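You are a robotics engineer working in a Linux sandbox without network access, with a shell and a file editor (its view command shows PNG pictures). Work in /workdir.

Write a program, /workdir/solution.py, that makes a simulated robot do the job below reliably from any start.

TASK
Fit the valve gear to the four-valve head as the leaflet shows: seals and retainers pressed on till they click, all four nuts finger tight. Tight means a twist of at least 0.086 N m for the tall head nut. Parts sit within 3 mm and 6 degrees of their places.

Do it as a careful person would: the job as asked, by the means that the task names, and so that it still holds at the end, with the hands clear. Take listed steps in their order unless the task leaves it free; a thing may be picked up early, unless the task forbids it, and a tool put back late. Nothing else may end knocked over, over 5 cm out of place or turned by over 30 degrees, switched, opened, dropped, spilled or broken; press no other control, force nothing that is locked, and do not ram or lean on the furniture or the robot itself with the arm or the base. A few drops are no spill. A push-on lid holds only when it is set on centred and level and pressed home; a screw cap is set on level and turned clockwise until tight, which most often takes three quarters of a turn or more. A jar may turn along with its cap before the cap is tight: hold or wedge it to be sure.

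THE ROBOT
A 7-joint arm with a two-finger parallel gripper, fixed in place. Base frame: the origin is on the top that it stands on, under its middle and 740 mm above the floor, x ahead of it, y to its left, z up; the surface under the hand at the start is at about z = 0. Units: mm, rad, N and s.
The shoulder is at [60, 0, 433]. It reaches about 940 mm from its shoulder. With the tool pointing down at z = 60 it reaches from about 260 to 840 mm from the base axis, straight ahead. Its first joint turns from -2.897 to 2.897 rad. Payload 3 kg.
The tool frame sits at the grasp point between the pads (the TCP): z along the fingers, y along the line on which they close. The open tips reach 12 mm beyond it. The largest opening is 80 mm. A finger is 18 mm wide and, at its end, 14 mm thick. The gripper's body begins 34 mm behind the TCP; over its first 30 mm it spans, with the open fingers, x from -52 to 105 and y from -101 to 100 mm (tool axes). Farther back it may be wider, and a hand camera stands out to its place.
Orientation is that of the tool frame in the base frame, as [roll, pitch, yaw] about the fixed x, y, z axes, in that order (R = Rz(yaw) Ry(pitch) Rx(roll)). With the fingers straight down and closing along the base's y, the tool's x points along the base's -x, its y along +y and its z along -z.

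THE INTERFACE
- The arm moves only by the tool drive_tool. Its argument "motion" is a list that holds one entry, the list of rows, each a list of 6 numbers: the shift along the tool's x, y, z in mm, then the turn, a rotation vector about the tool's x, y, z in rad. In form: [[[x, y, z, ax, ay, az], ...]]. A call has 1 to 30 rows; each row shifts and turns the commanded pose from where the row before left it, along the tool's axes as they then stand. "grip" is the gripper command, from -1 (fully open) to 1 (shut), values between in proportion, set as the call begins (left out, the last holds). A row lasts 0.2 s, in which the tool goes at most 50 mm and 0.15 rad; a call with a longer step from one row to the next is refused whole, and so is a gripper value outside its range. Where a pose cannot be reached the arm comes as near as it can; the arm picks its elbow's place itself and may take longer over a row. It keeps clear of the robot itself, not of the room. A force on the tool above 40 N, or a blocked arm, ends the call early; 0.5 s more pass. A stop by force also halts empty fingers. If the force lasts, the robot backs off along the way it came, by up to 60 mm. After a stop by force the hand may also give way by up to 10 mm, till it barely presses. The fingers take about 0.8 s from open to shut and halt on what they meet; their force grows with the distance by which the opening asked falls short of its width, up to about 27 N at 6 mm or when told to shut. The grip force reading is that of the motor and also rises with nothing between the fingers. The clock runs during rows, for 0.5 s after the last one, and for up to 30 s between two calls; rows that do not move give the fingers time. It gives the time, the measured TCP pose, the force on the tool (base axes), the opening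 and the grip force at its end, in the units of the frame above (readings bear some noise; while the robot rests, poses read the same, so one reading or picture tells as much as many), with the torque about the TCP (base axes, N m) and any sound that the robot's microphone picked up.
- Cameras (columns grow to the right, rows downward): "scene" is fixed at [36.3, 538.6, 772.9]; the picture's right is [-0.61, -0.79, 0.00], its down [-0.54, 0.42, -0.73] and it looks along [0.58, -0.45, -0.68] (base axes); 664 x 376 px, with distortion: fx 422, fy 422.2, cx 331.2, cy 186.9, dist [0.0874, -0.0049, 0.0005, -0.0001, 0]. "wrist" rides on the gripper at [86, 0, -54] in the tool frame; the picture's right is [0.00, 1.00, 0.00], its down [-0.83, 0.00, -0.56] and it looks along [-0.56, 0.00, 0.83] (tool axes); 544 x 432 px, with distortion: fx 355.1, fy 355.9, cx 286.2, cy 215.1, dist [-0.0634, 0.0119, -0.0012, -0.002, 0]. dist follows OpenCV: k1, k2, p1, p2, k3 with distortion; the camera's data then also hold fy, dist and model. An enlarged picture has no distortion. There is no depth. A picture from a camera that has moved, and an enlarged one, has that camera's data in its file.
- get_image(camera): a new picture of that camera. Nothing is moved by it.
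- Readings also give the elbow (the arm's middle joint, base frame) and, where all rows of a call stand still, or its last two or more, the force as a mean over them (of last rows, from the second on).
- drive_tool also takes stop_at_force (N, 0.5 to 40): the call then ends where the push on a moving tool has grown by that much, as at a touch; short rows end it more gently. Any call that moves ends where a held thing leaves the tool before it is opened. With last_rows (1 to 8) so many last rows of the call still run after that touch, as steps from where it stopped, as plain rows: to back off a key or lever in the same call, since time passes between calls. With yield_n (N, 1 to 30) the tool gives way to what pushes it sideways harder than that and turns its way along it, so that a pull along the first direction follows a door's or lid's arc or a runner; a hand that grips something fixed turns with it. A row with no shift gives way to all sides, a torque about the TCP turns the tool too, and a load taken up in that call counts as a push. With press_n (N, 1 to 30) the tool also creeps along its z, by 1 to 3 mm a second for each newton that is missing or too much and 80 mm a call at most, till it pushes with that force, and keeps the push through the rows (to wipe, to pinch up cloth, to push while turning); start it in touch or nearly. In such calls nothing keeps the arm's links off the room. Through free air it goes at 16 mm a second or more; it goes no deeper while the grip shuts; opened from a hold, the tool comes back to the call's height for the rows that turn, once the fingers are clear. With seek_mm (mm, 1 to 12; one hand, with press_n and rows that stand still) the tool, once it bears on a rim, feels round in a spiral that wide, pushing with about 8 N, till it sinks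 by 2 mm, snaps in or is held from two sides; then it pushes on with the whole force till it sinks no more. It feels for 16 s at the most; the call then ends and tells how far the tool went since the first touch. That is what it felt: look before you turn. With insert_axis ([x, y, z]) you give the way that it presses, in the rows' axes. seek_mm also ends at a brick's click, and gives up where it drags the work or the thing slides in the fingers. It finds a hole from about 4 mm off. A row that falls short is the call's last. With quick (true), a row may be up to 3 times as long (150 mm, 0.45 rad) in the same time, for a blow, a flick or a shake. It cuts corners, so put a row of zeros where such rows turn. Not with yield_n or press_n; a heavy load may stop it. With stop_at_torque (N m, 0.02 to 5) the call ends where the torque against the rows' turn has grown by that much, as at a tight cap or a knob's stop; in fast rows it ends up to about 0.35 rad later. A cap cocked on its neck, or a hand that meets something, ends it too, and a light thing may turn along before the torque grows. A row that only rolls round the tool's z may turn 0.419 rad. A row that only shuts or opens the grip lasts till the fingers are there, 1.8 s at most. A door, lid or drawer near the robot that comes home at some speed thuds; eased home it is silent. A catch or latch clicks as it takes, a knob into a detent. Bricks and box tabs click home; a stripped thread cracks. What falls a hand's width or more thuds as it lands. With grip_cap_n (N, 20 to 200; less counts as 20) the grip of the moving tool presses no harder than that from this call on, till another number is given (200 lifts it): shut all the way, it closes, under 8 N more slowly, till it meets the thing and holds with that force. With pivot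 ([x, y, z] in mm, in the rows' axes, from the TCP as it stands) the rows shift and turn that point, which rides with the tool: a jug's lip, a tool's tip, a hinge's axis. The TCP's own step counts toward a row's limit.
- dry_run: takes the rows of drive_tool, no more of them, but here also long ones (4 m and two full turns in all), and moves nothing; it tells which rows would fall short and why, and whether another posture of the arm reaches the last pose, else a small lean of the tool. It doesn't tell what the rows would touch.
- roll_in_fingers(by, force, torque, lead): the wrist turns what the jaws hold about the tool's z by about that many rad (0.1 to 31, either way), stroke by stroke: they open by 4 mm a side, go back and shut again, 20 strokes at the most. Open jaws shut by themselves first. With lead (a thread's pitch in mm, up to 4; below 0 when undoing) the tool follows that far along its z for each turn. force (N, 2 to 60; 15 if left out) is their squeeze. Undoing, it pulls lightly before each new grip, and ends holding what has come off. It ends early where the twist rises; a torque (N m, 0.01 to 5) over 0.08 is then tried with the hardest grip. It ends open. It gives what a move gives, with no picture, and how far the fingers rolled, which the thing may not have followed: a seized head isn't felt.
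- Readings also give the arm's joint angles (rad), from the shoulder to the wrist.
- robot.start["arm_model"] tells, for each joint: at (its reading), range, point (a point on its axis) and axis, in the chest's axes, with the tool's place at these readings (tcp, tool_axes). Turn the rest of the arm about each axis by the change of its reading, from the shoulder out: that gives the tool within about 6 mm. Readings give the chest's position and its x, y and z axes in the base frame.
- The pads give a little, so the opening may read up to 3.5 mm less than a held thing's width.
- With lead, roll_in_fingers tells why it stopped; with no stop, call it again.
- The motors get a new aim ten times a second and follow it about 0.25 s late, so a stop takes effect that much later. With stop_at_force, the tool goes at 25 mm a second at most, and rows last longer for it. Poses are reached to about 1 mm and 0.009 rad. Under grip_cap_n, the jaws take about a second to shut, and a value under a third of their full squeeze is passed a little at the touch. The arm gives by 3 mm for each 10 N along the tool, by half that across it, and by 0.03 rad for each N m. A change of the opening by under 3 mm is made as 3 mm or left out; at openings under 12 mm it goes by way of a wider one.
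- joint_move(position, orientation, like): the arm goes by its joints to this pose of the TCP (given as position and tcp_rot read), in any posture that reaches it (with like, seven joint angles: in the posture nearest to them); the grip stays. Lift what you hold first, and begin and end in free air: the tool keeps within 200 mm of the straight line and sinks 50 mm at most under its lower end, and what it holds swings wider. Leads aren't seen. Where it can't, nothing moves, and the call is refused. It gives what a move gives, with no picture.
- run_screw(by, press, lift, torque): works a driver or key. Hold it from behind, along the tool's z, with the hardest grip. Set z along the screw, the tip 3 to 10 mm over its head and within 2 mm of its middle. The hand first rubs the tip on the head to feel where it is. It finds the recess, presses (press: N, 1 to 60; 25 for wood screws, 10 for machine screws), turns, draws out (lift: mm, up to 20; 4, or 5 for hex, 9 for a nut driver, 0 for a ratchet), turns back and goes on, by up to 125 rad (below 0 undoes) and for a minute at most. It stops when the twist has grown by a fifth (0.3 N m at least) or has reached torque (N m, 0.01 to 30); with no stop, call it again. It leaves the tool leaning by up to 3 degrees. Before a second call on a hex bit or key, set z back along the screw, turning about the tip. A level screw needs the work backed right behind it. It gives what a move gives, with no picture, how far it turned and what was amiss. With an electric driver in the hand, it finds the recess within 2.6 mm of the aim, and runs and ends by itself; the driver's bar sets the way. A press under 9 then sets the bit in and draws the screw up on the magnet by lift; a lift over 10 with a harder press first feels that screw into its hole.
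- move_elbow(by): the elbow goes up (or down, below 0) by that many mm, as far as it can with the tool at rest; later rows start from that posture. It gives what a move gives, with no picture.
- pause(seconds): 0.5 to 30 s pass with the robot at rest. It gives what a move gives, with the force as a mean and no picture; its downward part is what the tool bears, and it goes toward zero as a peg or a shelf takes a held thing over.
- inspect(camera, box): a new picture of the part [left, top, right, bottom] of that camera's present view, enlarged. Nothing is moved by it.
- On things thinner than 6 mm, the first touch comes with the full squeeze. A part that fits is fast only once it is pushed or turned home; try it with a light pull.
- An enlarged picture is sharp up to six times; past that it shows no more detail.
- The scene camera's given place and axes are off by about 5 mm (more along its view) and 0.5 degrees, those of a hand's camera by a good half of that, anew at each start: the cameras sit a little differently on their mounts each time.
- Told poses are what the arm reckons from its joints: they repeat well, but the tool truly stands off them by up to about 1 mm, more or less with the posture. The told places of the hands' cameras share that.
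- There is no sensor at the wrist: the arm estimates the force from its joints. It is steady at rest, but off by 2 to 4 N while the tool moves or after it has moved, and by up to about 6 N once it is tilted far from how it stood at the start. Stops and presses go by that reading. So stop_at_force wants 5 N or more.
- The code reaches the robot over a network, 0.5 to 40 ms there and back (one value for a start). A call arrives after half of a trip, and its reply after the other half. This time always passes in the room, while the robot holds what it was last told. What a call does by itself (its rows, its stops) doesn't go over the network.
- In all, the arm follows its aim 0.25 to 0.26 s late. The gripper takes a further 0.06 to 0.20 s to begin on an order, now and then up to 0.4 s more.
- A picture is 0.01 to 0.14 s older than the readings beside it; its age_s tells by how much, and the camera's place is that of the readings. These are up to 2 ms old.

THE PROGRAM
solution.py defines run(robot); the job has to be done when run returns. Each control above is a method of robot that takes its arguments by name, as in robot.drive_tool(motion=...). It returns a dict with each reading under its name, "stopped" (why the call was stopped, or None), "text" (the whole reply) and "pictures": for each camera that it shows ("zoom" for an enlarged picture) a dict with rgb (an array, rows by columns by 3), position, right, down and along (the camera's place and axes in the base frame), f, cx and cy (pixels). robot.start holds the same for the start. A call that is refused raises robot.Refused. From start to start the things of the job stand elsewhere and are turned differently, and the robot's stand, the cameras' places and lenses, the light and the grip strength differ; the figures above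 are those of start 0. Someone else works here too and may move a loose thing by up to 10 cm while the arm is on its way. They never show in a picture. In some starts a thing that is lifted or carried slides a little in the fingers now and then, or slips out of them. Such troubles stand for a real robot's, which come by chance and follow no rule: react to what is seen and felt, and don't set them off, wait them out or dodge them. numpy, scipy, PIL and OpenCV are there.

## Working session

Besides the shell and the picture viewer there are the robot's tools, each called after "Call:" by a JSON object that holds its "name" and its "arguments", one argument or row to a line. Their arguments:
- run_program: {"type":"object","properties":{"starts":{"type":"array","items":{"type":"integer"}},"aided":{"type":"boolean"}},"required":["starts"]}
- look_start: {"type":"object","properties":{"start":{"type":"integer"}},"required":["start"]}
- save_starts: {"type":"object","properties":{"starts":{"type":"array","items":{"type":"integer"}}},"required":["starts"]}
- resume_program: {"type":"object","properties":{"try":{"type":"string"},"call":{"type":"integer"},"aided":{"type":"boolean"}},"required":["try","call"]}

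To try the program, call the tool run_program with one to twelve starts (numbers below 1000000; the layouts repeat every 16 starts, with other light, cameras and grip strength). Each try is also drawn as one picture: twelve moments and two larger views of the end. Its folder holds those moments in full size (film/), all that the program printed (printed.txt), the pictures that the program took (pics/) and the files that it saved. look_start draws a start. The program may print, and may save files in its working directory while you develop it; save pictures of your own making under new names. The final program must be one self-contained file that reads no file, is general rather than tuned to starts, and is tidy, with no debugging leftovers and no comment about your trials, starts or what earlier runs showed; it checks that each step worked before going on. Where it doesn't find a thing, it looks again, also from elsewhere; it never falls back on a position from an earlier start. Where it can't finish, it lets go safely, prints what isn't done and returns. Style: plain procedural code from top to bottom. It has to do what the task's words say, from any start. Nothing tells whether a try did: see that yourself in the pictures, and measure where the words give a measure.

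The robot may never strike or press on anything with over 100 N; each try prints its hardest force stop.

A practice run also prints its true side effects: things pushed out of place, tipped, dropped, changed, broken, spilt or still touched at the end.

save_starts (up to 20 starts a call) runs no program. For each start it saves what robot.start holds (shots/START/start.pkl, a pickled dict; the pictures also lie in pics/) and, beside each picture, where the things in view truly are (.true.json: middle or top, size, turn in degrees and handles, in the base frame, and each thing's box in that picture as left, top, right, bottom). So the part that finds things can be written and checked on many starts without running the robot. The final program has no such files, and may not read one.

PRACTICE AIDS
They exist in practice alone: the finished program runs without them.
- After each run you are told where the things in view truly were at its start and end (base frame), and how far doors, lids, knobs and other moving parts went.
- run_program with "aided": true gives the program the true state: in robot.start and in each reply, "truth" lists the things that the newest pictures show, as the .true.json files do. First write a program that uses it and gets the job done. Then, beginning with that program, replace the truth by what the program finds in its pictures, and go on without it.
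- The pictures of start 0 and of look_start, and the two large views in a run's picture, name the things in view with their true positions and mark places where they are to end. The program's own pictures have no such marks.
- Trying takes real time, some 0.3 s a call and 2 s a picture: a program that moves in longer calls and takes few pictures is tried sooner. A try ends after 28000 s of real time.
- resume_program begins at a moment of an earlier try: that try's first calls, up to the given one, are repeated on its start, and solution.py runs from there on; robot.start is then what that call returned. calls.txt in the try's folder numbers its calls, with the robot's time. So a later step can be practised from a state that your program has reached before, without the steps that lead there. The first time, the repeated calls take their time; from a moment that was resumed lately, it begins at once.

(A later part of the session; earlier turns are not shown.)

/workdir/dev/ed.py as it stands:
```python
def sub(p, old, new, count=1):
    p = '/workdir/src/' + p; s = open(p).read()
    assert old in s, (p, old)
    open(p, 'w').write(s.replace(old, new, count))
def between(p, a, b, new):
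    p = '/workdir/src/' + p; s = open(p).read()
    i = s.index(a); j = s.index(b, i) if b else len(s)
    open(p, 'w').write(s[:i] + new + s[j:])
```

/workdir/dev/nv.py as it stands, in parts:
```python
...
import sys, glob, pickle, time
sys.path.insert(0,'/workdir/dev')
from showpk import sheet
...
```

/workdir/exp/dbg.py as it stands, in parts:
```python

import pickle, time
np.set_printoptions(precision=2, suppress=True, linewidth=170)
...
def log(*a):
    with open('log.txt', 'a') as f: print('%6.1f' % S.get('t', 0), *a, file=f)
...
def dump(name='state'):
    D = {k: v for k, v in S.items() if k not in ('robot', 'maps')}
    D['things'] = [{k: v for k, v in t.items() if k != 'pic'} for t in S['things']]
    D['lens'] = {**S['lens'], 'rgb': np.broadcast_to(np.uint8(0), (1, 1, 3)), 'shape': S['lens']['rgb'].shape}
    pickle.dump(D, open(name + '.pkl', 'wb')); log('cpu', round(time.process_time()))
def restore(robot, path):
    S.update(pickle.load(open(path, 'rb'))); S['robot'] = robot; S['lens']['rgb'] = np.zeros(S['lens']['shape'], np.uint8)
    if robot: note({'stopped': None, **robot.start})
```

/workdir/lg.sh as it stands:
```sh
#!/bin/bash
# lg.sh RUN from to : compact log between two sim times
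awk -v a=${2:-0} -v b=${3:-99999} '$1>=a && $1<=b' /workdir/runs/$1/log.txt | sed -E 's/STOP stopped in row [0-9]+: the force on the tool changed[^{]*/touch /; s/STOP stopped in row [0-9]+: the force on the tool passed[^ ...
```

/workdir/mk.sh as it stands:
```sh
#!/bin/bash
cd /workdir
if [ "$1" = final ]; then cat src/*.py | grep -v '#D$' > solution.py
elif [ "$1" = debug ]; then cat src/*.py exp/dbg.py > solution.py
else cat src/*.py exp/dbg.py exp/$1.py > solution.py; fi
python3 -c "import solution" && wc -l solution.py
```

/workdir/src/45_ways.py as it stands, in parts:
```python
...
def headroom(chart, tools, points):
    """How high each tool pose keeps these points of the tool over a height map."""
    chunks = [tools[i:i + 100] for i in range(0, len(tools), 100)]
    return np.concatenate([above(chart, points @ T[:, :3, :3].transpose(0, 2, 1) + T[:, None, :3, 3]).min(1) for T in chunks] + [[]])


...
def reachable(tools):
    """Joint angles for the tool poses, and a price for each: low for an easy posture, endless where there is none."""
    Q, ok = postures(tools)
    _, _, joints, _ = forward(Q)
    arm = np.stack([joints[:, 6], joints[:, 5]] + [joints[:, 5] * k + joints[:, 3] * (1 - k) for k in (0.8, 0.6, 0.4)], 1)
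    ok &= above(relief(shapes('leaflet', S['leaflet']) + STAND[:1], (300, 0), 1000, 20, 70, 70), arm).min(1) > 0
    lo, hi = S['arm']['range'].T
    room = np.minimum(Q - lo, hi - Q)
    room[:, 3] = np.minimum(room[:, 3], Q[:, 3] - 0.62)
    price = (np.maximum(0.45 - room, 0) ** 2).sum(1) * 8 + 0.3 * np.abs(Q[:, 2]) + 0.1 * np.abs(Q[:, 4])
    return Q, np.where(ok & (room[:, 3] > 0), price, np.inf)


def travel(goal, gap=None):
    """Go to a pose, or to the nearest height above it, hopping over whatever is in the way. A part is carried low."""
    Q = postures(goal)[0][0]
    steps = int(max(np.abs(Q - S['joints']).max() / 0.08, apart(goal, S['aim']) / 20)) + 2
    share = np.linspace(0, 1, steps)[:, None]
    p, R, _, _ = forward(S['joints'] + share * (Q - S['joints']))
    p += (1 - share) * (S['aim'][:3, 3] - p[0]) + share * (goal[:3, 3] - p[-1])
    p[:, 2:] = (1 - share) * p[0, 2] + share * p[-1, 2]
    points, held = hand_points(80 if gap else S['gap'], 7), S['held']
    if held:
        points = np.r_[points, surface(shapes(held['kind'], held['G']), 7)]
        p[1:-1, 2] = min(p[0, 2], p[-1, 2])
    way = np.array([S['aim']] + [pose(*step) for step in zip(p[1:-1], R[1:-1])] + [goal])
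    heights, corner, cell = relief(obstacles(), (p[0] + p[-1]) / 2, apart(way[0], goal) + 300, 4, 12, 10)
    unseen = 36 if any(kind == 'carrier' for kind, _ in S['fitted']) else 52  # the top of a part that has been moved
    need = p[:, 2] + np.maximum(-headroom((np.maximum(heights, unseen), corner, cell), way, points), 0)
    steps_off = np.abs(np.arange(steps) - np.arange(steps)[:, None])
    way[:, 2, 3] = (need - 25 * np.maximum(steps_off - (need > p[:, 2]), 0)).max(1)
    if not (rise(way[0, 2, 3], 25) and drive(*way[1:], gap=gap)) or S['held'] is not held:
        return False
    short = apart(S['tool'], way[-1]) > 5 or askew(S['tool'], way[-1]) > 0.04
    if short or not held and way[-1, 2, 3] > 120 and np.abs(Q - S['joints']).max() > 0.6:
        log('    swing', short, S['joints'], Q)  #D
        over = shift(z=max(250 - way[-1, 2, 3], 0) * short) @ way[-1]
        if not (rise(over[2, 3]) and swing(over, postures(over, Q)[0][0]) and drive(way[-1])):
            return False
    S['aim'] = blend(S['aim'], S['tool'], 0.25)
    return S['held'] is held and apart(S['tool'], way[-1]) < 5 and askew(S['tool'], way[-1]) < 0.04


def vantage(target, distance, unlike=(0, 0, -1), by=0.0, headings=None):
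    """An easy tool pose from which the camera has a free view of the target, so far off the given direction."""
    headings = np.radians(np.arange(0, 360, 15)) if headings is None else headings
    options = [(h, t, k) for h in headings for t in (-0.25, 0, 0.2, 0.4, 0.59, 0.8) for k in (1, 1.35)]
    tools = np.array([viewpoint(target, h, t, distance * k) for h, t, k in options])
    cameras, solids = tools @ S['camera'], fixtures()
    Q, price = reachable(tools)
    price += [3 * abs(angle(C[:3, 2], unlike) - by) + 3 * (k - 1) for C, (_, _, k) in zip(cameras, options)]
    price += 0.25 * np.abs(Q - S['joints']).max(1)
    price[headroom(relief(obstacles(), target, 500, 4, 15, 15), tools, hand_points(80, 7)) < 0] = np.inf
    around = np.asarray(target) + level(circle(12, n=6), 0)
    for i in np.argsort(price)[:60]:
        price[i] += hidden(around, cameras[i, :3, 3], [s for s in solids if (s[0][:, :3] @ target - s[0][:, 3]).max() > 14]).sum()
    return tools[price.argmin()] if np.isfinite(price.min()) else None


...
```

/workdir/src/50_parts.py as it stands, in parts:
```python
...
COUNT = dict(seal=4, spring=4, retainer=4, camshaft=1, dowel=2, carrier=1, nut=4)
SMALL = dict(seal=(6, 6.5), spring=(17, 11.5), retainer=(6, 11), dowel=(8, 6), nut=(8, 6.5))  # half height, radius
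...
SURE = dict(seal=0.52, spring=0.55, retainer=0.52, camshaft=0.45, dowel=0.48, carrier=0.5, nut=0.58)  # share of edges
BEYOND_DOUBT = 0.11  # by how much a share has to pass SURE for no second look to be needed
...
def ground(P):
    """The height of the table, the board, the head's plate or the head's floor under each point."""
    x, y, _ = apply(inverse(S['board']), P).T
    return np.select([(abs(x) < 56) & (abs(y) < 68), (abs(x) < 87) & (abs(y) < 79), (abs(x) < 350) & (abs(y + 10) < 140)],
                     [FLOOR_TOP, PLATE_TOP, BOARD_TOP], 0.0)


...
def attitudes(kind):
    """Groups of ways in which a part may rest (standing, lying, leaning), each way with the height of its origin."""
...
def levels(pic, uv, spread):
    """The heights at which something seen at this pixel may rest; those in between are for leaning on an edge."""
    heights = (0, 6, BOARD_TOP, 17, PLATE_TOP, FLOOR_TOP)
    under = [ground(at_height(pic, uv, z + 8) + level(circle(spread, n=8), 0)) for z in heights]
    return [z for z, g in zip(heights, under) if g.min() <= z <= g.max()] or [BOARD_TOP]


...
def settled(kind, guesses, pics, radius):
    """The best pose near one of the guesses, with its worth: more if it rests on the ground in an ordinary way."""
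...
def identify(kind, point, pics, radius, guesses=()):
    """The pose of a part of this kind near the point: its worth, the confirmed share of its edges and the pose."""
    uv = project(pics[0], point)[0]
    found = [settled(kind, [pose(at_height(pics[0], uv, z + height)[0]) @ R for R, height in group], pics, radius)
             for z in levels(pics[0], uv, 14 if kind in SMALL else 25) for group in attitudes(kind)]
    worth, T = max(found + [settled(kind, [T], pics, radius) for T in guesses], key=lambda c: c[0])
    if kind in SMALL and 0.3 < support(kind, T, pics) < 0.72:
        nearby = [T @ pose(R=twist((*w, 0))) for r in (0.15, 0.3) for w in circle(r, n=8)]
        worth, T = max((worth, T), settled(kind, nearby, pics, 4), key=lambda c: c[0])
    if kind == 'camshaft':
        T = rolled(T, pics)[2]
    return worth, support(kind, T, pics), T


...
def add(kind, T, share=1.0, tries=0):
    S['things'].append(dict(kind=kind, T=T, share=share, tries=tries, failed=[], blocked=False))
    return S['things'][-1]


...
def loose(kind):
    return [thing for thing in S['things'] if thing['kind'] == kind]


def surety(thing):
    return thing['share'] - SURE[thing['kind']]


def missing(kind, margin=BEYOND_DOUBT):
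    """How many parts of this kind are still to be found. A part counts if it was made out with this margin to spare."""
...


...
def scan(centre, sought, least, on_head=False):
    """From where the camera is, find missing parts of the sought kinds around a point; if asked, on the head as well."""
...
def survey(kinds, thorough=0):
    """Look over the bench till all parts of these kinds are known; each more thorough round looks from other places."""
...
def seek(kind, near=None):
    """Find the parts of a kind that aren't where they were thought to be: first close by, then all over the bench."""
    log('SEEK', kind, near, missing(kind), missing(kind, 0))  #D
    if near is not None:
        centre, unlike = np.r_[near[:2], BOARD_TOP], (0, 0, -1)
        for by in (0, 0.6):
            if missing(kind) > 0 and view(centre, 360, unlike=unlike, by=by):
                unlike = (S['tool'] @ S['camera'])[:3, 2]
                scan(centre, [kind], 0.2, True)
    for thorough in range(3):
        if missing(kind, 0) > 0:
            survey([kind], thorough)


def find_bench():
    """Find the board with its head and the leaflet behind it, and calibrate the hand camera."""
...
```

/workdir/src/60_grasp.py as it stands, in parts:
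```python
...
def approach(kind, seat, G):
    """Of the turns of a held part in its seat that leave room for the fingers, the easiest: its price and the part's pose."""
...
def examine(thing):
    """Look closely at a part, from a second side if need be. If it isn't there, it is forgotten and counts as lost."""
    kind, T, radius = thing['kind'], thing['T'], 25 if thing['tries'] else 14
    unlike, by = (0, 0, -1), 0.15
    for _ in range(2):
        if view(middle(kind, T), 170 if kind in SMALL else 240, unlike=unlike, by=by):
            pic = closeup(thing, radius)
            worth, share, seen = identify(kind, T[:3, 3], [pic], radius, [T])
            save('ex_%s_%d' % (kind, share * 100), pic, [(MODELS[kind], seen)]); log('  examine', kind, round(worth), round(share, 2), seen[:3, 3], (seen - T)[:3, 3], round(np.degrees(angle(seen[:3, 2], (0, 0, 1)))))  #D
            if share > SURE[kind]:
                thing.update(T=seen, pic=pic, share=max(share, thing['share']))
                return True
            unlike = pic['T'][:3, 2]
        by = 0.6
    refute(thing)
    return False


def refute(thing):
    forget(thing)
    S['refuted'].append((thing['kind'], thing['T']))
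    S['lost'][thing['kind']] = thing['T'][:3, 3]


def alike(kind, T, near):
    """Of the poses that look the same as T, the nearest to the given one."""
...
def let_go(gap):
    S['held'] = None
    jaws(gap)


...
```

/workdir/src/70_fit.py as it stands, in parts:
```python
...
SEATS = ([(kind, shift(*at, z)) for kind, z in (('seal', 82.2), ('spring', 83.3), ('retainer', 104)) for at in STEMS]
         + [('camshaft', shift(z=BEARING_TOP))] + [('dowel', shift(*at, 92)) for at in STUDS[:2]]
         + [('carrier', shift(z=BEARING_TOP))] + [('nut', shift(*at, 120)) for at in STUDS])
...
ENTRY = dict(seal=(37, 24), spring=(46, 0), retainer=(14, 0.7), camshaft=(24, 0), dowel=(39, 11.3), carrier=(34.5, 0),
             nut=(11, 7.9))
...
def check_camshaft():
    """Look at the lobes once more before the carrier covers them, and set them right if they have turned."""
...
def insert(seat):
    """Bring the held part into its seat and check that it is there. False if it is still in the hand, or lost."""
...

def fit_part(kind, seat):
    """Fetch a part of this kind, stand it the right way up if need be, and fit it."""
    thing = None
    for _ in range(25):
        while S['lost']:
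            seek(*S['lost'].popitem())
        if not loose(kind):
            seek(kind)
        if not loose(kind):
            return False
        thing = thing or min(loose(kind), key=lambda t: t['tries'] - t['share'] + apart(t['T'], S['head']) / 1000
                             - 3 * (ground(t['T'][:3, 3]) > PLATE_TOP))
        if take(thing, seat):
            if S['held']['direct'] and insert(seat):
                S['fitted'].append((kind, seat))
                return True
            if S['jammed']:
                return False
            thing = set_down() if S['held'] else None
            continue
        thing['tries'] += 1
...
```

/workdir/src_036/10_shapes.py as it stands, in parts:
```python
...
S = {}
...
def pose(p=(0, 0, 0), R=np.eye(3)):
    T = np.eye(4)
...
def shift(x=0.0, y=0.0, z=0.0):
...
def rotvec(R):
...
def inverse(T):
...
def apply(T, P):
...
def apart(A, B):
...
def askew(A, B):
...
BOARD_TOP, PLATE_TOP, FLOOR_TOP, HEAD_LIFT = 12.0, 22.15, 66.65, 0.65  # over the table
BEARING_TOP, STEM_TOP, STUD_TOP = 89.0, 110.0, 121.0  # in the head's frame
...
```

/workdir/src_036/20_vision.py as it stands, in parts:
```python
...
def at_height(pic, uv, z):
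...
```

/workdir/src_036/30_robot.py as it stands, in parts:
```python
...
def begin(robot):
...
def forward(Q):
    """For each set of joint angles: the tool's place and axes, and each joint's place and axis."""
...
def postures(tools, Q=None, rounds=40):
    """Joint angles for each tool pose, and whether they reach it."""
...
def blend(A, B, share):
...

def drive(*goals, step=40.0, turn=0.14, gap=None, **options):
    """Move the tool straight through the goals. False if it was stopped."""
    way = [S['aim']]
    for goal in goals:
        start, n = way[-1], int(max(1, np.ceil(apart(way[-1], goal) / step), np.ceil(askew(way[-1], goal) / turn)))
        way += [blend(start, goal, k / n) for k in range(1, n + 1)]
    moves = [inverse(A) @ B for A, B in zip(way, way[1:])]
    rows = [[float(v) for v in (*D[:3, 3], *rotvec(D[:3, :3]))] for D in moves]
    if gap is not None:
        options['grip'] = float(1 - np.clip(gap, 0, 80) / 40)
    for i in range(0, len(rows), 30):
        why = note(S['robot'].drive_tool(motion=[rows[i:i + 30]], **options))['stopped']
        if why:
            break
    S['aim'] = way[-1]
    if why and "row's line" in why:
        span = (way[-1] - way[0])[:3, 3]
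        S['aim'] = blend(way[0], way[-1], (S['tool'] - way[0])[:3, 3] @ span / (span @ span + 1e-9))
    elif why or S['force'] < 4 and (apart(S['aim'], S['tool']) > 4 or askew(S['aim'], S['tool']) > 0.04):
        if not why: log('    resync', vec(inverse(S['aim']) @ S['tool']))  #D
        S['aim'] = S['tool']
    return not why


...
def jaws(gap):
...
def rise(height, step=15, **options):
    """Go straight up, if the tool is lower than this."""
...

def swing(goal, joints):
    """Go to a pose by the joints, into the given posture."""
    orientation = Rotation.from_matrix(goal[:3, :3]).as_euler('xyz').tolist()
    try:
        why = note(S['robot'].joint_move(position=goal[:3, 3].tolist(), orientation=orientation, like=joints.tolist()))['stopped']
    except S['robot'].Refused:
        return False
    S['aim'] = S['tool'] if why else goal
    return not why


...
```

```bash
cd /workdir; cp -r src src_038; cat dev/ed.py; cat > /tmp/e.py <<'E'
import sys; sys.path.insert(0, '/workdir/dev')
from ed import *
sub('30_robot.py', '''def drive(*goals, step=40.0''', '''def rows_along(way):
    return [[float(v) for v in (*D[:3, 3], *rotvec(D[:3, :3]))] for D in (inverse(A) @ B for A, B in zip(way, way[1:]))]


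def drive(*goals, step=40.0''')
sub('30_robot.py', '''    moves = [inverse(A) @ B for A, B in zip(way, way[1:])]
    rows = [[float(v) for v in (*D[:3, 3], *rotvec(D[:3, :3]))] for D in moves]
''', '''    rows = rows_along(way)
''')
sub('30_robot.py', '''def swing(goal, joints):''', '''def by_joints(goal, joints):''')
sub('30_robot.py', '''    except S['robot'].Refused:
        return False
    S['aim'] = S['tool'] if why else goal''', '''    except S['robot'].Refused:
        log('    REFUSED', sys.exc_info()[1])  #D
        return False
    S['aim'] = S['tool'] if why else goal''')
sub('45_ways.py', '''0.3 * np.abs(Q[:, 2]) + 0.1 * np.abs(Q[:, 4])
''', '''0.3 * np.abs(Q[:, 2]) + 0.1 * np.abs(Q[:, 4])
    price += 4 * np.maximum(np.abs(Q[:, 4]) - Q[:, 5] - 0.9, 0)  # a wrist that is straight and rolled may flip over
''')
sub('45_ways.py', '''def travel(goal, gap=None):''', '''def swing(goal, chart, points):
    """Go to a pose by the joints, into its usual posture. On the way the shoulder lifts the hand clear of the height map."""
    Q = postures(goal)[0][0]
    for lift in np.arange(0, 0.8, 0.1):
        via = (S['joints'] + Q) / 2 - (0, lift, 0, 0, 0, 0, 0)
        p, R, _, _ = forward(np.r_[np.linspace(S['joints'], via, 20), np.linspace(via, Q, 20)])
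        way = np.array([pose(*step) for step in zip(p, R)])
        if headroom(chart, way, points).min() > -6:
            log('    swing', round(lift, 1), S['joints'], Q)  #D
            return (not lift or by_joints(way[20], via)) and by_joints(goal, Q)
    log('    NO SWING', S['joints'], Q)  #D
    return False


def arrived(goal):
    return apart(S['tool'], goal) < 5 and askew(S['tool'], goal) < 0.04


def travel(goal, gap=None):''')
between('45_ways.py', '''    need = p[:, 2] + np.maximum(''', '''def vantage(''', '''    chart = np.maximum(heights, unseen), corner, cell
    need = p[:, 2] + np.maximum(-headroom(chart, way, points), 0)
    steps_off = np.abs(np.arange(steps) - np.arange(steps)[:, None])
    way[:, 2, 3] = (need - 25 * np.maximum(steps_off - (need > p[:, 2]), 0)).max(1)
    if not rise(way[0, 2, 3], 25):
        return False
    verdict = S['robot'].dry_run(motion=[rows_along(way[np.linspace(0, steps - 1, min(steps, 30)).astype(int)])])['text']
    if 'short' in verdict: log('    dry', steps, verdict[:30], verdict[verdict.find('(') - 12:])  #D
    if 'another posture' in verdict:
        moved = swing(way[-1], chart, points) and (gap is None or jaws(gap))
    else:
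        moved = drive(*way[1:], gap=gap)
    strayed = np.abs(Q - S['joints']).max() > (2 if held or way[-1, 2, 3] < 120 else 0.6)
    if moved and S['held'] is held and (strayed or not arrived(way[-1])):
        log('    strayed', arrived(way[-1]))  #D
        swing(way[-1], chart, points)
    S['aim'] = blend(S['aim'], S['tool'], 0.25)
    return moved and S['held'] is held and arrived(way[-1])


''')
E
python3 /tmp/e.py; sed -i 's/^import pickle, time$/import pickle, sys, time/' exp/dbg.py; ./mk.sh debug; sed -n '/^def travel/,/^def vantage/p' src/45_ways.py
```

```text
def sub(p, old, new, count=1):
    p = '/workdir/src/' + p; s = open(p).read()
    assert old in s, (p, old)
    open(p, 'w').write(s.replace(old, new, count))
def between(p, a, b, new):
    p = '/workdir/src/' + p; s = open(p).read()
    i = s.index(a); j = s.index(b, i) if b else len(s)
    open(p, 'w').write(s[:i] + new + s[j:])
1932 solution.py
def travel(goal, gap=None):
    """Go to a pose, or to the nearest height above it, hopping over whatever is in the way. A part is carried low."""
    Q = postures(goal)[0][0]
    steps = int(max(np.abs(Q - S['joints']).max() / 0.08, apart(goal, S['aim']) / 20)) + 2
    share = np.linspace(0, 1, steps)[:, None]
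    p, R, _, _ = forward(S['joints'] + share * (Q - S['joints']))
    p += (1 - share) * (S['aim'][:3, 3] - p[0]) + share * (goal[:3, 3] - p[-1])
    p[:, 2:] = (1 - share) * p[0, 2] + share * p[-1, 2]
    points, held = hand_points(80 if gap else S['gap'], 7), S['held']
    if held:
        points = np.r_[points, surface(shapes(held['kind'], held['G']), 7)]
        p[1:-1, 2] = min(p[0, 2], p[-1, 2])
    way = np.array([S['aim']] + [pose(*step) for step in zip(p[1:-1], R[1:-1])] + [goal])
    heights, corner, cell = relief(obstacles(), (p[0] + p[-1]) / 2, apart(way[0], goal) + 300, 4, 12, 10)
    unseen = 36 if any(kind == 'carrier' for kind, _ in S['fitted']) else 52  # the top of a part that has been moved
    chart = np.maximum(heights, unseen), corner, cell
    need = p[:, 2] + np.maximum(-headroom(chart, way, points), 0)
    steps_off = np.abs(np.arange(steps) - np.arange(steps)[:, None])
    way[:, 2, 3] = (need - 25 * np.maximum(steps_off - (need > p[:, 2]), 0)).max(1)
    if not rise(way[0, 2, 3], 25):
        return False
    verdict = S['robot'].dry_run(motion=[rows_along(way[np.linspace(0, steps - 1, min(steps, 30)).astype(int)])])['text']
    if 'short' in verdict: log('    dry', steps, verdict[:30], verdict[verdict.find('(') - 12:])  #D
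    if 'another posture' in verdict:
        moved = swing(way[-1], chart, points) and (gap is None or jaws(gap))
    else:
        moved = drive(*way[1:], gap=gap)
    strayed = np.abs(Q - S['joints']).max() > (2 if held or way[-1, 2, 3] < 120 else 0.6)
    if moved and S['held'] is held and (strayed or not arrived(way[-1])):
        log('    strayed', arrived(way[-1]))  #D
        swing(way[-1], chart, points)
    S['aim'] = blend(S['aim'], S['tool'], 0.25)
    return moved and S['held'] is held and arrived(way[-1])


def vantage(target, distance, unlike=(0, 0, -1), by=0.0, headings=None):
```

```bash
cd /workdir; cat > /tmp/e.py <<'E'
import sys; sys.path.insert(0, '/workdir/dev')
from ed import *
sub('45_ways.py', '''        way = np.array([pose(*step) for step in zip(p, R)])
        if headroom(chart, way, points).min() > -6:''', '''        way = np.array([pose(*step) for step in zip(p + np.linspace(S['tool'][:3, 3] - p[0], 0, 40), R)])
        if headroom(chart, way, points).min() > -5:''')
sub('50_parts.py', '''    found = [settled(kind, [pose(at_height(pics[0], uv, z + height)[0]) @ R for R, height in group], pics, radius)
             for z in levels(pics[0], uv, 14 if kind in SMALL else 25) for group in attitudes(kind)]
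''', '''    heights = levels(pics[0], uv, 14 if kind in SMALL else 25)
    if kind not in SMALL and point[2] > FLOOR_TOP:  # it lies on the bearings, the valves or the studs
        heights = [75, 90, 105, 120]
    found = [settled(kind, [pose(at_height(pics[0], uv, z + height)[0]) @ R for R, height in group], pics, radius)
             for z in heights for group in attitudes(kind)]
''')
sub('50_parts.py', '''                scan(centre, [kind], 0.2, True)
''', '''                scan(centre, [kind], 0.2, True)
        if kind not in SMALL and not loose(kind):  # it may have fallen on the head
            examine(add(kind, S['head'] @ shift(z=BEARING_TOP + 10), SURE[kind], tries=1))
''')
sub('60_grasp.py', '''    S['lost'][thing['kind']] = thing['T'][:3, 3]


def alike''', '''    if surety(thing) > BEYOND_DOUBT:
        S['lost'][thing['kind']] = thing['T'][:3, 3]


def alike''')
sub('60_grasp.py', '''    """Look closely at a part, from a second side if need be. If it isn't there, it is forgotten and counts as lost."""''',
 '''    """Look closely at a part, from a second side if need be. False if it isn't there."""''')
sub('60_grasp.py', '''def refute(thing):
''', '''def refute(thing):
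    """Forget a part that isn't there. If it surely was, it counts as lost."""
''')
sub('70_fit.py', '''def fit_part(kind, seat):''', '''def rank(thing):
    """The order in which like parts are taken: any that fell into the head, then the sure, untried and near ones."""
    fallen, doubtful = ground(thing['T'][:3, 3]) > PLATE_TOP, surety(thing) <= BEYOND_DOUBT
    return thing['tries'] - thing['share'] + apart(thing['T'], S['head']) / 1000 + doubtful - 3 * fallen


def fit_part(kind, seat):''')
sub('70_fit.py', '''        thing = thing or min(loose(kind), key=lambda t: t['tries'] - t['share'] + apart(t['T'], S['head']) / 1000
                             - 3 * (ground(t['T'][:3, 3]) > PLATE_TOP))
''', '''        thing = thing or min(loose(kind), key=rank)
''')
E
python3 /tmp/e.py; grep -n ' 32[0-9]\.' runs/038_start68/calls.txt; cat > exp/onhead.py <<'E'

def run(robot):
    restore(robot, '/workdir/data/s038_68.pkl')
    S['aim'] = S['tool']
    S['fitted'] = [SEATS[i] for i in (4, 7, 8, 11)]
    S['things'] = [t for t in S['things'] if t['kind'] != 'camshaft']
    S['lost']['camshaft'] = apply(S['head'], (0, 0, 147))
    log('gap', S['gap'])
    log('RESULT', fit_part(*SEATS[12]))
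E
cp runs/038_start68/survey.pkl data/s038_68.pkl; ./mk.sh onhead
```

```text
191:191 320.5 s drive_tool
192:192 321.8 s drive_tool
193:193 321.8 s inspect
194:194 323.0 s drive_tool
195:195 328.1 s drive_tool
1953 solution.py
```

Call:
{"name": "resume_program", "arguments": {
  "try": "038_start68",
  "call": 194
}}

```text
start 68: the program ran to its end; ended at 456 s after 84 calls; force stops 0; side effects: none; picture: runs/041_start68/film.png
truly, at the start (base frame, mm): valve spring middle [274.0, -571.0, 29.0], turned 0.0 degrees; valve spring middle [133.0, -749.0, 29.0], turned -51.0 degrees; valve spring middle [395.0, -412.0, 29.0], turned -37.0 degrees; valve spring middle [402.0, -642.0, 29.0], turned -114.0 degrees; camshaft middle [79.0, -293.0, 16.0], turned 2.0 degrees; hollow dowel middle [139.0, -407.0, 20.0], turned -107.0 degrees; hollow dowel middle [348.0, -108.0, 20.0], turned -152.0 degrees; rocker carrier middle [210.0, -175.0, 32.0], turned 90.0 degrees; stem seal middle [222.0, -734.0, 18.0], turned 89.0 degrees; spring retainer middle [433.0, -572.0, 6.0], turned -81.0 degrees; stem seal middle [110.0, -586.0, 6.0], turned -81.0 degrees; spring retainer middle [388.0, -522.0, 18.0], turned -165.0 degrees; stem seal middle [402.0, -748.0, 18.0], turned -136.0 degrees; spring retainer middle [168.0, -668.0, 18.0], turned -19.0 degrees; stem seal middle [365.0, -656.0, 18.0], turned -86.0 degrees; spring retainer middle [150.0, -559.0, 18.0], turned -75.0 degrees
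truly, at the end (base frame, mm): valve spring middle [245.0, -407.0, 84.0], turned -111.0 degrees; valve spring middle [133.0, -749.0, 29.0], turned -51.0 degrees; valve spring middle [275.0, -474.0, 84.0], turned -102.0 degrees; valve spring middle [402.0, -642.0, 29.0], turned -114.0 degrees; camshaft middle [264.0, -440.0, 90.0], turned 90.0 degrees; hollow dowel middle [348.0, -108.0, 20.0], turned -152.0 degrees; rocker carrier middle [210.0, -175.0, 32.0], turned 90.0 degrees; stem seal middle [222.0, -734.0, 18.0], turned 89.0 degrees; spring retainer middle [433.0, -572.0, 6.0], turned -81.0 degrees; stem seal middle [110.0, -586.0, 6.0], turned -81.0 degrees; spring retainer middle [275.0, -473.0, 104.0], turned 77.0 degrees; stem seal middle [402.0, -748.0, 18.0], turned -136.0 degrees; spring retainer middle [168.0, -668.0, 18.0], turned -19.0 degrees; stem seal middle [365.0, -656.0, 18.0], turned -86.0 degrees; spring retainer middle [245.0, -407.0, 104.0], turned -171.0 degrees; tall head nut middle [422.0, -294.0, 8.0], turned -86.0 degrees
```

```bash
cd /workdir; ./lg.sh 041_start68 0 9999 200; grep -h 'camshaft' runs/038_start68/printed.txt | head -3; ls runs/041_start68 | grep jpg
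```

```text
 323.0 gap 26.3
 323.0 SEEK camshaft [ 260.88 -439.96 147.81] 1 1
 327.2 big camshaft 35 0.71 [ 90.84 -307.11 17.2 165.69 4.51 -69.46]
 334.3 examine camshaft 162 0.68 [ 90.05 -306.34 16.72] [-0.79 0.77 -0.48] 139
 334.3 plan 2.7 width 26.8 tool z [-0.58 -0.01 -0.81] G [ 0. -45.6 23.7] direct
 342.9 hover 0.69 [-0.18 0.1 -0.25] 140
 350.4 miss [ 0.04 -0.32 0.19 -0.19 -0.04 0.01]
 351.5 gap 0.0 of 26.8
 352.7 TAKE FAILED
 356.3 examine camshaft 170 0.69 [ 80.76 -310.65 16.81] [-9.11 -4.41 0.33] 168
 356.3 plan 4.14 width 26.8 tool z [-0.4 -0.01 -0.91] G [ 0. 45.6 23.7] direct
 368.3 hover 0.75 [-0.59 0.55 -0.92] 171
 374.8 miss [ 0.24 0.12 0.3 -0.1 -0.16 0.23]
 375.7 gap 26.3 of 26.8
 377.0 inhand 0.72 [-0.18 0.04 -0.25] [ 0.22 0.44 -0.19]
 390.7 head 0.78 [-0.03 0.73 -0.03]
 390.7 inhand 0.73 [-0.32 -0.38 2.39] [ 1.18 -1.37 0.02]
 394.2 lower 0.1 F 5.1 miss [ 0.3 -0.39]
 398.0 seen 0.74 [ -0.04 -0.53 -0.07 -0.09 -165.39 0.25]
 403.0 head 0.71 [-0.41 0.05 0.03]
 415.4 gear True 34.5 4.4
 421.1 gear True 34.5 0.5
 426.6 gear True 34.6 0.8
 432.8 gear True 34.5 0.7
 438.9 gear True 34.6 0.9
 442.6 seen 0.74 [ 0.24 0.15 -0.42 0.06 -5.28 -0.09]
 444.8 head 0.72 [ 0.23 -0.15 0. ]
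 452.7 gear True 34.6 1.3
 456.1 seen 0.72 [ 0.02 0.3 -0.19 -0.02 -1.63 -0.11]
 456.1 RESULT True
failed camshaft
d0327_040_wide.jpg
d0327_041_big_camshaft_70.jpg
d0334_042_ex_camshaft_68.jpg
d0342_043_hov_camshaft_68.jpg
d0356_044_ex_camshaft_68.jpg
d0368_045_hov_camshaft_75.jpg
d0377_046_in_camshaft_72.jpg
d0390_047_head_78.jpg
d0390_048_in_camshaft_73.jpg
d0398_049_seen_camshaft_73.jpg
d0403_050_head_70.jpg
d0442_051_seen_camshaft_73.jpg
d0444_052_head_72.jpg
d0456_053_seen_camshaft_72.jpg
```

```bash
cd /workdir; cat > exp/onhead.py <<'E'

_insert = insert
_done = set()
def insert(seat):
    held = S['held']; kind = held['kind']
    if kind in ('camshaft', 'carrier') and kind not in _done:
        _done.add(kind)
        rng = np.random.default_rng(int(abs(S['head'][0, 3]) * 100) + len(_done))
        off = rng.normal(size=2) * rng.choice([2, 2, 12])
        turned = approach(kind, seat, held['G'])[1]
        if travel(shift(*off, ENTRY[kind][0] + 20) @ S['head'] @ turned @ inverse(held['G'])):
            log('LET FALL', kind, off)
            S['lost'][kind] = (S['tool'] @ held['G'])[:3, 3]
            let_go(45)
        return False
    return _insert(seat)

def run(robot):
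    begin(robot)
    find_bench()
    survey(list(COUNT))
    for kind in ('carrier', 'camshaft'):
        seek(kind)
    dump('survey'); log('missing', {k: missing(k) for k in COUNT if missing(k)})
    for i, (kind, seat) in enumerate(SEATS):
        if not 4 <= i <= 15:
            continue
        log('=====', kind, seat[:3, 3])
        if kind == 'carrier':
            check_camshaft()
        if not fit_part(kind, seat):
            print('failed', kind); break
    print(S['doubts'], S['t'])
E
./mk.sh onhead
```

```text
1977 solution.py
```

Call:
{"name": "run_program", "arguments": {
  "starts": [70,68,77,78,79,71]
}}

```text
start 70: the program ran to its end; ended at 911 s after 618 calls; force stops 0; side effects: none; picture: runs/042_start70/film.png
truly, at the start (base frame, mm): valve spring middle [560.0, 4.0, 29.0], turned 57.0 degrees; valve spring middle [523.0, -279.0, 29.0], turned 17.0 degrees; valve spring middle [660.0, -447.0, 29.0], turned -63.0 degrees; valve spring middle [725.0, -239.0, 29.0], turned -58.0 degrees; camshaft middle [269.0, 167.0, 22.0], turned 40.0 degrees; hollow dowel middle [468.0, 47.0, 20.0], turned 82.0 degrees; hollow dowel middle [368.0, 236.0, 8.0], turned -93.0 degrees; rocker carrier middle [245.0, -39.0, 27.0], turned -37.0 degrees; stem seal middle [639.0, -295.0, 18.0], turned 31.0 degrees; spring retainer middle [545.0, 51.0, 8.0], turned -50.0 degrees; stem seal middle [510.0, -319.0, 18.0], turned -3.0 degrees; spring retainer middle [558.0, -364.0, 18.0], turned 113.0 degrees; stem seal middle [618.0, -10.0, 6.0], turned 6.0 degrees; spring retainer middle [641.0, -198.0, 18.0], turned 174.0 degrees; stem seal middle [476.0, -258.0, 18.0], turned -180.0 degrees; spring retainer middle [607.0,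 -396.0, 18.0], turned 79.0 degrees
truly, at the end (base frame, mm): valve spring middle [483.0, -93.0, 84.0], turned 170.0 degrees; valve spring middle [462.0, -114.0, 84.0], turned -136.0 degrees; valve spring middle [530.0, -140.0, 84.0], turned -21.0 degrees; valve spring middle [508.0, -161.0, 84.0], turned 4.0 degrees; camshaft middle [499.0, -124.0, 90.0], turned 135.0 degrees; hollow dowel middle [448.0, -142.0, 92.0], turned 35.0 degrees; hollow dowel middle [543.0, -112.0, 93.0], turned 156.0 degrees; rocker carrier middle [495.0, -128.0, 110.0], turned -45.0 degrees; stem seal middle [639.0, -295.0, 18.0], turned 31.0 degrees; spring retainer middle [508.0, -161.0, 104.0], turned -67.0 degrees; stem seal middle [510.0, -319.0, 18.0], turned -3.0 degrees; spring retainer middle [461.0, -114.0, 104.0], turned 155.0 degrees; stem seal middle [618.0, -10.0, 6.0], turned 6.0 degrees; spring retainer middle [483.0, -93.0, 104.0], turned -158.0 degrees; stem seal middle [476.0, -258.0, 18.0], turned -180.0 degrees; spring retainer middle [529.0, -140.0, 104.0], turned 119.0 degrees
[] 910.7

start 68: the program ran to its end; ended at 675 s after 617 calls; force stops 0; side effects: none; picture: runs/042_start68/film.png
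truly, at the start (base frame, mm): valve spring middle [274.0, -571.0, 29.0], turned 0.0 degrees; valve spring middle [133.0, -749.0, 29.0], turned -51.0 degrees; valve spring middle [395.0, -412.0, 29.0], turned -37.0 degrees; valve spring middle [402.0, -642.0, 29.0], turned -114.0 degrees; camshaft middle [79.0, -293.0, 16.0], turned 2.0 degrees; hollow dowel middle [139.0, -407.0, 20.0], turned -107.0 degrees; hollow dowel middle [348.0, -108.0, 20.0], turned -152.0 degrees; rocker carrier middle [210.0, -175.0, 32.0], turned 90.0 degrees; stem seal middle [222.0, -734.0, 18.0], turned 89.0 degrees; spring retainer middle [433.0, -572.0, 6.0], turned -81.0 degrees; stem seal middle [110.0, -586.0, 6.0], turned -81.0 degrees; spring retainer middle [388.0, -522.0, 18.0], turned -165.0 degrees; stem seal middle [402.0, -748.0, 18.0], turned -136.0 degrees; spring retainer middle [168.0, -668.0, 18.0], turned -19.0 degrees; stem seal middle [365.0, -656.0, 18.0], turned -86.0 degrees; spring retainer middle [150.0, -559.0, 18.0], turned -75.0 degrees
truly, at the end (base frame, mm): valve spring middle [275.0, -473.0, 84.0], turned -105.0 degrees; valve spring middle [275.0, -407.0, 84.0], turned 20.0 degrees; valve spring middle [245.0, -407.0, 84.0], turned -100.0 degrees; valve spring middle [245.0, -473.0, 84.0], turned 34.0 degrees; camshaft middle [79.0, -293.0, 16.0], turned 2.0 degrees; hollow dowel middle [348.0, -108.0, 20.0], turned -152.0 degrees; rocker carrier middle [210.0, -175.0, 32.0], turned 90.0 degrees; stem seal middle [222.0, -734.0, 18.0], turned 89.0 degrees; spring retainer middle [433.0, -572.0, 6.0], turned -81.0 degrees; spring retainer middle [388.0, -522.0, 18.0], turned -165.0 degrees; stem seal middle [402.0, -748.0, 18.0], turned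 -136.0 degrees; spring retainer middle [168.0, -668.0, 18.0], turned -19.0 degrees; stem seal middle [365.0, -656.0, 18.0], turned -86.0 degrees; tall head nut middle [422.0, -294.0, 8.0], turned -86.0 degrees; tall head nut middle [402.0, -135.0, 19.0], turned 172.0 degrees; tall head nut middle [224.0, -281.0, 19.0], turned 129.0 degrees
failed spring
[] 674.8

start 77: the program ran to its end; ended at 1525 s after 583 calls; force stops 0; side effects: none; picture: runs/042_start77/film.png
truly, at the start (base frame, mm): valve spring middle [427.0, 64.0, 17.0], turned -105.0 degrees; valve spring middle [759.0, 133.0, 29.0], turned 53.0 degrees; valve spring middle [489.0, 85.0, 29.0], turned -170.0 degrees; valve spring middle [533.0, 82.0, 29.0], turned 74.0 degrees; camshaft middle [460.0, 333.0, 28.0], turned 107.0 degrees; hollow dowel middle [273.0, 71.0, 8.0], turned -72.0 degrees; hollow dowel middle [380.0, 108.0, 20.0], turned -150.0 degrees; rocker carrier middle [122.0, 311.0, 28.0], turned 5.0 degrees; stem seal middle [711.0, 229.0, 18.0], turned 27.0 degrees; spring retainer middle [820.0, 282.0, 18.0], turned -102.0 degrees; stem seal middle [550.0, 310.0, 18.0], turned 170.0 degrees; spring retainer middle [573.0, 386.0, 6.0], turned -70.0 degrees; stem seal middle [612.0, 345.0, 18.0], turned 70.0 degrees; spring retainer middle [775.0, 377.0, 6.0], turned 43.0 degrees; stem seal middle [632.0, 87.0, 18.0], turned 105.0 degrees; spring retainer middle [810.0, 102.0, 18.0], turned -115.0 degrees
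truly, at the end (base frame, mm): valve spring middle [457.0, 225.0, 84.0], turned -37.0 degrees; valve spring middle [524.0, 195.0, 84.0], turned -153.0 degrees; valve spring middle [457.0, 195.0, 84.0], turned -30.0 degrees; valve spring middle [524.0, 225.0, 84.0], turned -145.0 degrees; camshaft middle [490.0, 215.0, 90.0], turned -180.0 degrees; hollow dowel middle [273.0, 71.0, 8.0], turned -72.0 degrees; hollow dowel middle [380.0, 108.0, 20.0], turned -150.0 degrees; rocker carrier middle [122.0, 311.0, 28.0], turned 5.0 degrees; stem seal middle [711.0, 229.0, 18.0], turned 27.0 degrees; spring retainer middle [523.0, 225.0, 104.0], turned 90.0 degrees; stem seal middle [341.0, 293.0, 18.0], turned -175.0 degrees; spring retainer middle [457.0, 195.0, 104.0], turned -69.0 degrees; stem seal middle [612.0, 345.0, 18.0], turned 70.0 degrees; spring retainer middle [457.0, 225.0, 104.0], turned -111.0 degrees; stem seal middle [632.0, 87.0, 18.0], turned 105.0 degrees; spring retainer middle [523.0, 195.0, 104.0], turned -84.0 degrees
failed camshaft
[] 1524.5

start 78: the program ran to its end; ended at 909 s after 601 calls; force stops 0; side effects: none; picture: runs/042_start78/film.png
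truly, at the start (base frame, mm): valve spring middle [586.0, 117.0, 29.0], turned -180.0 degrees; valve spring middle [612.0, 202.0, 29.0], turned 86.0 degrees; valve spring middle [550.0, 358.0, 29.0], turned -142.0 degrees; valve spring middle [771.0, 284.0, 29.0], turned 155.0 degrees; camshaft middle [290.0, 180.0, 35.0], turned 180.0 degrees; hollow dowel middle [485.0, 353.0, 20.0], turned -154.0 degrees; hollow dowel middle [285.0, 355.0, 20.0], turned 63.0 degrees; rocker carrier middle [209.0, 109.0, 27.0], turned -174.0 degrees; stem seal middle [759.0, 81.0, 18.0], turned -157.0 degrees; spring retainer middle [703.0, 282.0, 18.0], turned -43.0 degrees; stem seal middle [371.0, 65.0, 6.0], turned 48.0 degrees; spring retainer middle [753.0, 354.0, 18.0], turned 144.0 degrees; stem seal middle [798.0, 129.0, 6.0], turned -90.0 degrees; spring retainer middle [767.0, 191.0, 18.0], turned 11.0 degrees; stem seal middle [714.0, 110.0, 18.0], turned 67.0 degrees; spring retainer middle [722.0, 67.0, 6.0], turned -81.0 degrees
truly, at the end (base frame, mm): valve spring middle [474.0, 195.0, 84.0], turned 168.0 degrees; valve spring middle [408.0, 195.0, 84.0], turned -5.0 degrees; valve spring middle [408.0, 225.0, 84.0], turned -81.0 degrees; valve spring middle [474.0, 225.0, 84.0], turned 76.0 degrees; camshaft middle [440.0, 214.0, 90.0], turned 180.0 degrees; hollow dowel middle [418.0, 166.0, 92.0], turned 76.0 degrees; hollow dowel middle [464.0, 254.0, 92.0], turned 69.0 degrees; rocker carrier middle [441.0, 210.0, 110.0], turned 180.0 degrees; stem seal middle [759.0, 81.0, 18.0], turned -157.0 degrees; spring retainer middle [407.0, 225.0, 104.0], turned -67.0 degrees; stem seal middle [371.0, 65.0, 6.0], turned 48.0 degrees; spring retainer middle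 [407.0, 195.0, 104.0], turned 22.0 degrees; stem seal middle [798.0, 129.0, 6.0], turned -90.0 degrees; spring retainer middle [473.0, 225.0, 104.0], turned -5.0 degrees; stem seal middle [714.0, 110.0, 18.0], turned 67.0 degrees; spring retainer middle [473.0, 195.0, 104.0], turned -71.0 degrees
[] 909.0

start 79: the program ran to its end; ended at 943 s after 658 calls; force stops 0; side effects: none; picture: runs/042_start79/film.png
truly, at the start (base frame, mm): valve spring middle [430.0, 150.0, 29.0], turned 58.0 degrees; valve spring middle [588.0, 381.0, 29.0], turned -133.0 degrees; valve spring middle [498.0, 91.0, 11.0], turned 0.0 degrees; valve spring middle [549.0, 103.0, 11.0], turned -179.0 degrees; camshaft middle [325.0, 157.0, 28.0], turned 167.0 degrees; hollow dowel middle [298.0, 282.0, 20.0], turned 26.0 degrees; hollow dowel middle [144.0, 396.0, 20.0], turned -143.0 degrees; rocker carrier middle [225.0, 210.0, 32.0], turned -180.0 degrees; stem seal middle [838.0, 324.0, 18.0], turned -177.0 degrees; spring retainer middle [607.0, 144.0, 18.0], turned -92.0 degrees; stem seal middle [661.0, 318.0, 18.0], turned 48.0 degrees; spring retainer middle [760.0, 428.0, 6.0], turned 46.0 degrees; stem seal middle [860.0, 169.0, 6.0], turned -69.0 degrees; spring retainer middle [620.0, 299.0, 18.0], turned 128.0 degrees; stem seal middle [470.0, 398.0, 18.0], turned -126.0 degrees; spring retainer middle [664.0, 396.0, 18.0], turned 36.0 degrees
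truly, at the end (base frame, mm): valve spring middle [458.0, 245.0, 84.0], turned 107.0 degrees; valve spring middle [457.0, 276.0, 84.0], turned -45.0 degrees; valve spring middle [524.0, 275.0, 84.0], turned -130.0 degrees; valve spring middle [523.0, 245.0, 84.0], turned -146.0 degrees; camshaft middle [490.0, 265.0, 90.0], turned -180.0 degrees; hollow dowel middle [468.0, 216.0, 93.0], turned -99.0 degrees; hollow dowel middle [513.0, 304.0, 93.0], turned 79.0 degrees; rocker carrier middle [490.0, 260.0, 110.0], turned -180.0 degrees; stem seal middle [838.0, 324.0, 18.0], turned -177.0 degrees; spring retainer middle [457.0, 245.0, 104.0], turned -7.0 degrees; stem seal middle [661.0, 318.0, 18.0], turned 48.0 degrees; spring retainer middle [523.0, 245.0, 104.0], turned -158.0 degrees; stem seal middle [860.0, 169.0, 6.0], turned -69.0 degrees; spring retainer middle [523.0, 275.0, 104.0], turned -139.0 degrees; stem seal middle [470.0, 398.0, 18.0], turned -126.0 degrees; spring retainer middle [457.0, 275.0, 104.0], turned 141.0 degrees
[] 943.1

start 71: the program ran to its end; ended at 1115 s after 719 calls; force stops 0; side effects: none; picture: runs/042_start71/film.png
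truly, at the start (base frame, mm): valve spring middle [374.0, -333.0, 17.0], turned -71.0 degrees; valve spring middle [222.0, -717.0, 29.0], turned -83.0 degrees; valve spring middle [54.0, -518.0, 11.0], turned 91.0 degrees; valve spring middle [179.0, -713.0, 29.0], turned -54.0 degrees; camshaft middle [367.0, -121.0, 22.0], turned -24.0 degrees; hollow dowel middle [64.0, -370.0, 6.0], turned -90.0 degrees; hollow dowel middle [379.0, -206.0, 8.0], turned 99.0 degrees; rocker carrier middle [160.0, -175.0, 32.0], turned 90.0 degrees; stem seal middle [203.0, -780.0, 18.0], turned -13.0 degrees; spring retainer middle [325.0, -567.0, 18.0], turned 126.0 degrees; stem seal middle [232.0, -675.0, 18.0], turned 140.0 degrees; spring retainer middle [379.0, -764.0, 6.0], turned -154.0 degrees; stem seal middle [349.0, -371.0, 18.0], turned -89.0 degrees; spring retainer middle [190.0, -595.0, 18.0], turned 116.0 degrees; stem seal middle [233.0, -771.0, 18.0], turned 10.0 degrees; spring retainer middle [377.0, -589.0, 6.0], turned 132.0 degrees
truly, at the end (base frame, mm): valve spring middle [225.0, -408.0, 84.0], turned 170.0 degrees; valve spring middle [225.0, -474.0, 84.0], turned -80.0 degrees; valve spring middle [195.0, -408.0, 84.0], turned -170.0 degrees; valve spring middle [195.0, -474.0, 84.0], turned -73.0 degrees; camshaft middle [214.0, -440.0, 90.0], turned 90.0 degrees; hollow dowel middle [254.0, -464.0, 92.0], turned -33.0 degrees; hollow dowel middle [166.0, -418.0, 93.0], turned -23.0 degrees; rocker carrier middle [210.0, -440.0, 110.0], turned 90.0 degrees; stem seal middle [203.0, -780.0, 18.0], turned -13.0 degrees; spring retainer middle [195.0, -407.0, 104.0], turned 51.0 degrees; stem seal middle [232.0, -675.0, 18.0], turned 140.0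 degrees; spring retainer middle [225.0, -473.0, 104.0], turned -113.0 degrees; stem seal middle [349.0, -371.0, 18.0], turned -89.0 degrees; spring retainer middle [195.0, -473.0, 104.0], turned 69.0 degrees; stem seal middle [233.0, -771.0, 18.0], turned 10.0 degrees; spring retainer middle [225.0, -407.0, 104.0], turned 131.0 degrees
[] 1115.4
```

```bash
cd /workdir; grep -n '=====' runs/042_start68/log.txt; grep -nE 'SLIP|FAILED|SEEK' runs/042_start68/log.txt | cut -c1-140; echo; T=$(grep 'LET FALL' runs/042_start77/log.txt | awk '{print $1}'); ./lg.sh 042_start77 $T 99999 150 | head -60
```

```text
45: 102.2 ===== spring [33.  15.  83.3]
95: 372.9 ===== spring [ 33.  -15.   83.3]
118: 455.5 ===== spring [-33.   15.   83.3]
131: 498.9 ===== spring [-33.  -15.   83.3]
41: 102.2 SEEK carrier None 0 0
42: 102.2 SEEK camshaft None 0 0
53: 126.2 SLIP since 5.5 at [-20.09  -3.04 135.7 ]
54: 129.5 SEEK spring [ 264.05 -460.18  136.47] 1 1
132: 498.9 SEEK spring None 1 1

 717.6 LET FALL camshaft [6.46 6.43]
 718.5 SEEK camshaft [495.97 215.2 146.77] 1 1
 721.7 strayed True
 721.7 swing 0.0 [ 0.77 0.29 -0.56 2.13 0.68 1.23 0.59] [0.17 0.25 0.06 2.15 0.53 1.14 0.7 ]
 723.5 big camshaft -57 0.33 [530.72 284.76 48.46 16.67 -41.31 -6.75]
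 737.0 big camshaft -65 0.67 [490.25 210.43 88.95 -83.94 -0.38 158.89]
 747.7 examine camshaft 128 0.65 [489.74 210.64 88.86] [-0.51 0.21 -0.09] 57
 747.7 BLOCKED
 747.7 MAKE ROOM
 747.7 shove False
 780.2 examine seal 95 0.87 [549.85 310.42 18. ] [-1.53 0.16 -0. ] 0
 780.2 plan 4.67 width 13.0 tool z [-0.15 -0.55 -0.82] G [-2. -0. 9.] set 35
 784.2 hover 0.87 [ 0.41 -0.75 0. ] 0
 789.9 miss [ 0.35 -0.06 0.15 -0.09 0.01 0.26]
 790.8 gap 7.9 of 13.0
 792.1 place [ 149.08 -82.3 17.35 -0. -0. -134.81]
 804.0 examine seal 86 0.82 [340.94 292.74 18. ] [-0.44 -0.14 0.01] 0
 808.6 examine camshaft 133 0.66 [489.54 209.9 88.34] [-0.2 -0.75 -0.52] 58
 808.6 BLOCKED
 808.6 MAKE ROOM
 808.6 shove False
 841.4 examine nut 54 0.9 [373.49 151.07 18.5 ] [-1.28 -2. 0. ] 90
 841.4 plan 9.06 width 14.5 tool z [ 0. 0. -1.] G [-4. 0. 7.] set 0
 846.6 hover 0.88 [ 0.21 -0.03 0. ] 90
 855.3 miss [-0.21 0.24 0.1 -0.11 0.17 -0.03]
 856.2 gap 13.7 of 14.5
 857.5 place [ 269.06 -97.47 19.48 111.15 -45.82 -119.17]
 873.5 examine nut 65 0.85 [220.99 308.32 18.5 ] [-0.96 -0. -0.6 ] 90
 879.1 examine camshaft 145 0.67 [490.59 209.68 89.65] [ 1.04 -0.22 1.3 ] 58
 879.1 BLOCKED
 879.1 MAKE ROOM
 879.1 shove False
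 909.9 examine camshaft 146 0.68 [489.93 209.69 89.4 ] [-0.66 0.01 -0.25] 62
 909.9 BLOCKED
 909.9 MAKE ROOM
 909.9 shove False
 940.6 examine camshaft 157 0.68 [490.12 209.64 88.94] [ 0.19 -0.05 -0.46] 61
 940.6 BLOCKED
 940.6 MAKE ROOM
 940.6 shove False
 971.3 examine camshaft 154 0.68 [489.96 209.75 89.04] [-0.17 0.11 0.11] 61
 971.3 BLOCKED
 971.3 MAKE ROOM
 971.3 shove False
1002.1 examine camshaft 157 0.68 [489.94 209.82 89.2 ] [-0.02 0.08 0.16] 57
1002.1 BLOCKED
1002.1 MAKE ROOM
1002.1 shove False
1032.8 examine camshaft 154 0.68 [489.99 209.69 89.36] [ 0.05 -0.13 0.16] 62
1032.8 BLOCKED
1032.8 MAKE ROOM
1032.8 shove False
1063.5 examine camshaft 151 0.68 [490.11 209.82 89.41] [0.12 0.13 0.05] 57
1063.5 BLOCKED
1063.5 MAKE ROOM
1063.5 shove False
1094.3 examine camshaft 155 0.68 [490.02 209.75 89.19] [-0.08 -0.08 -0.22] 58
1094.3 BLOCKED
1094.3 MAKE ROOM
1094.3 shove False
```

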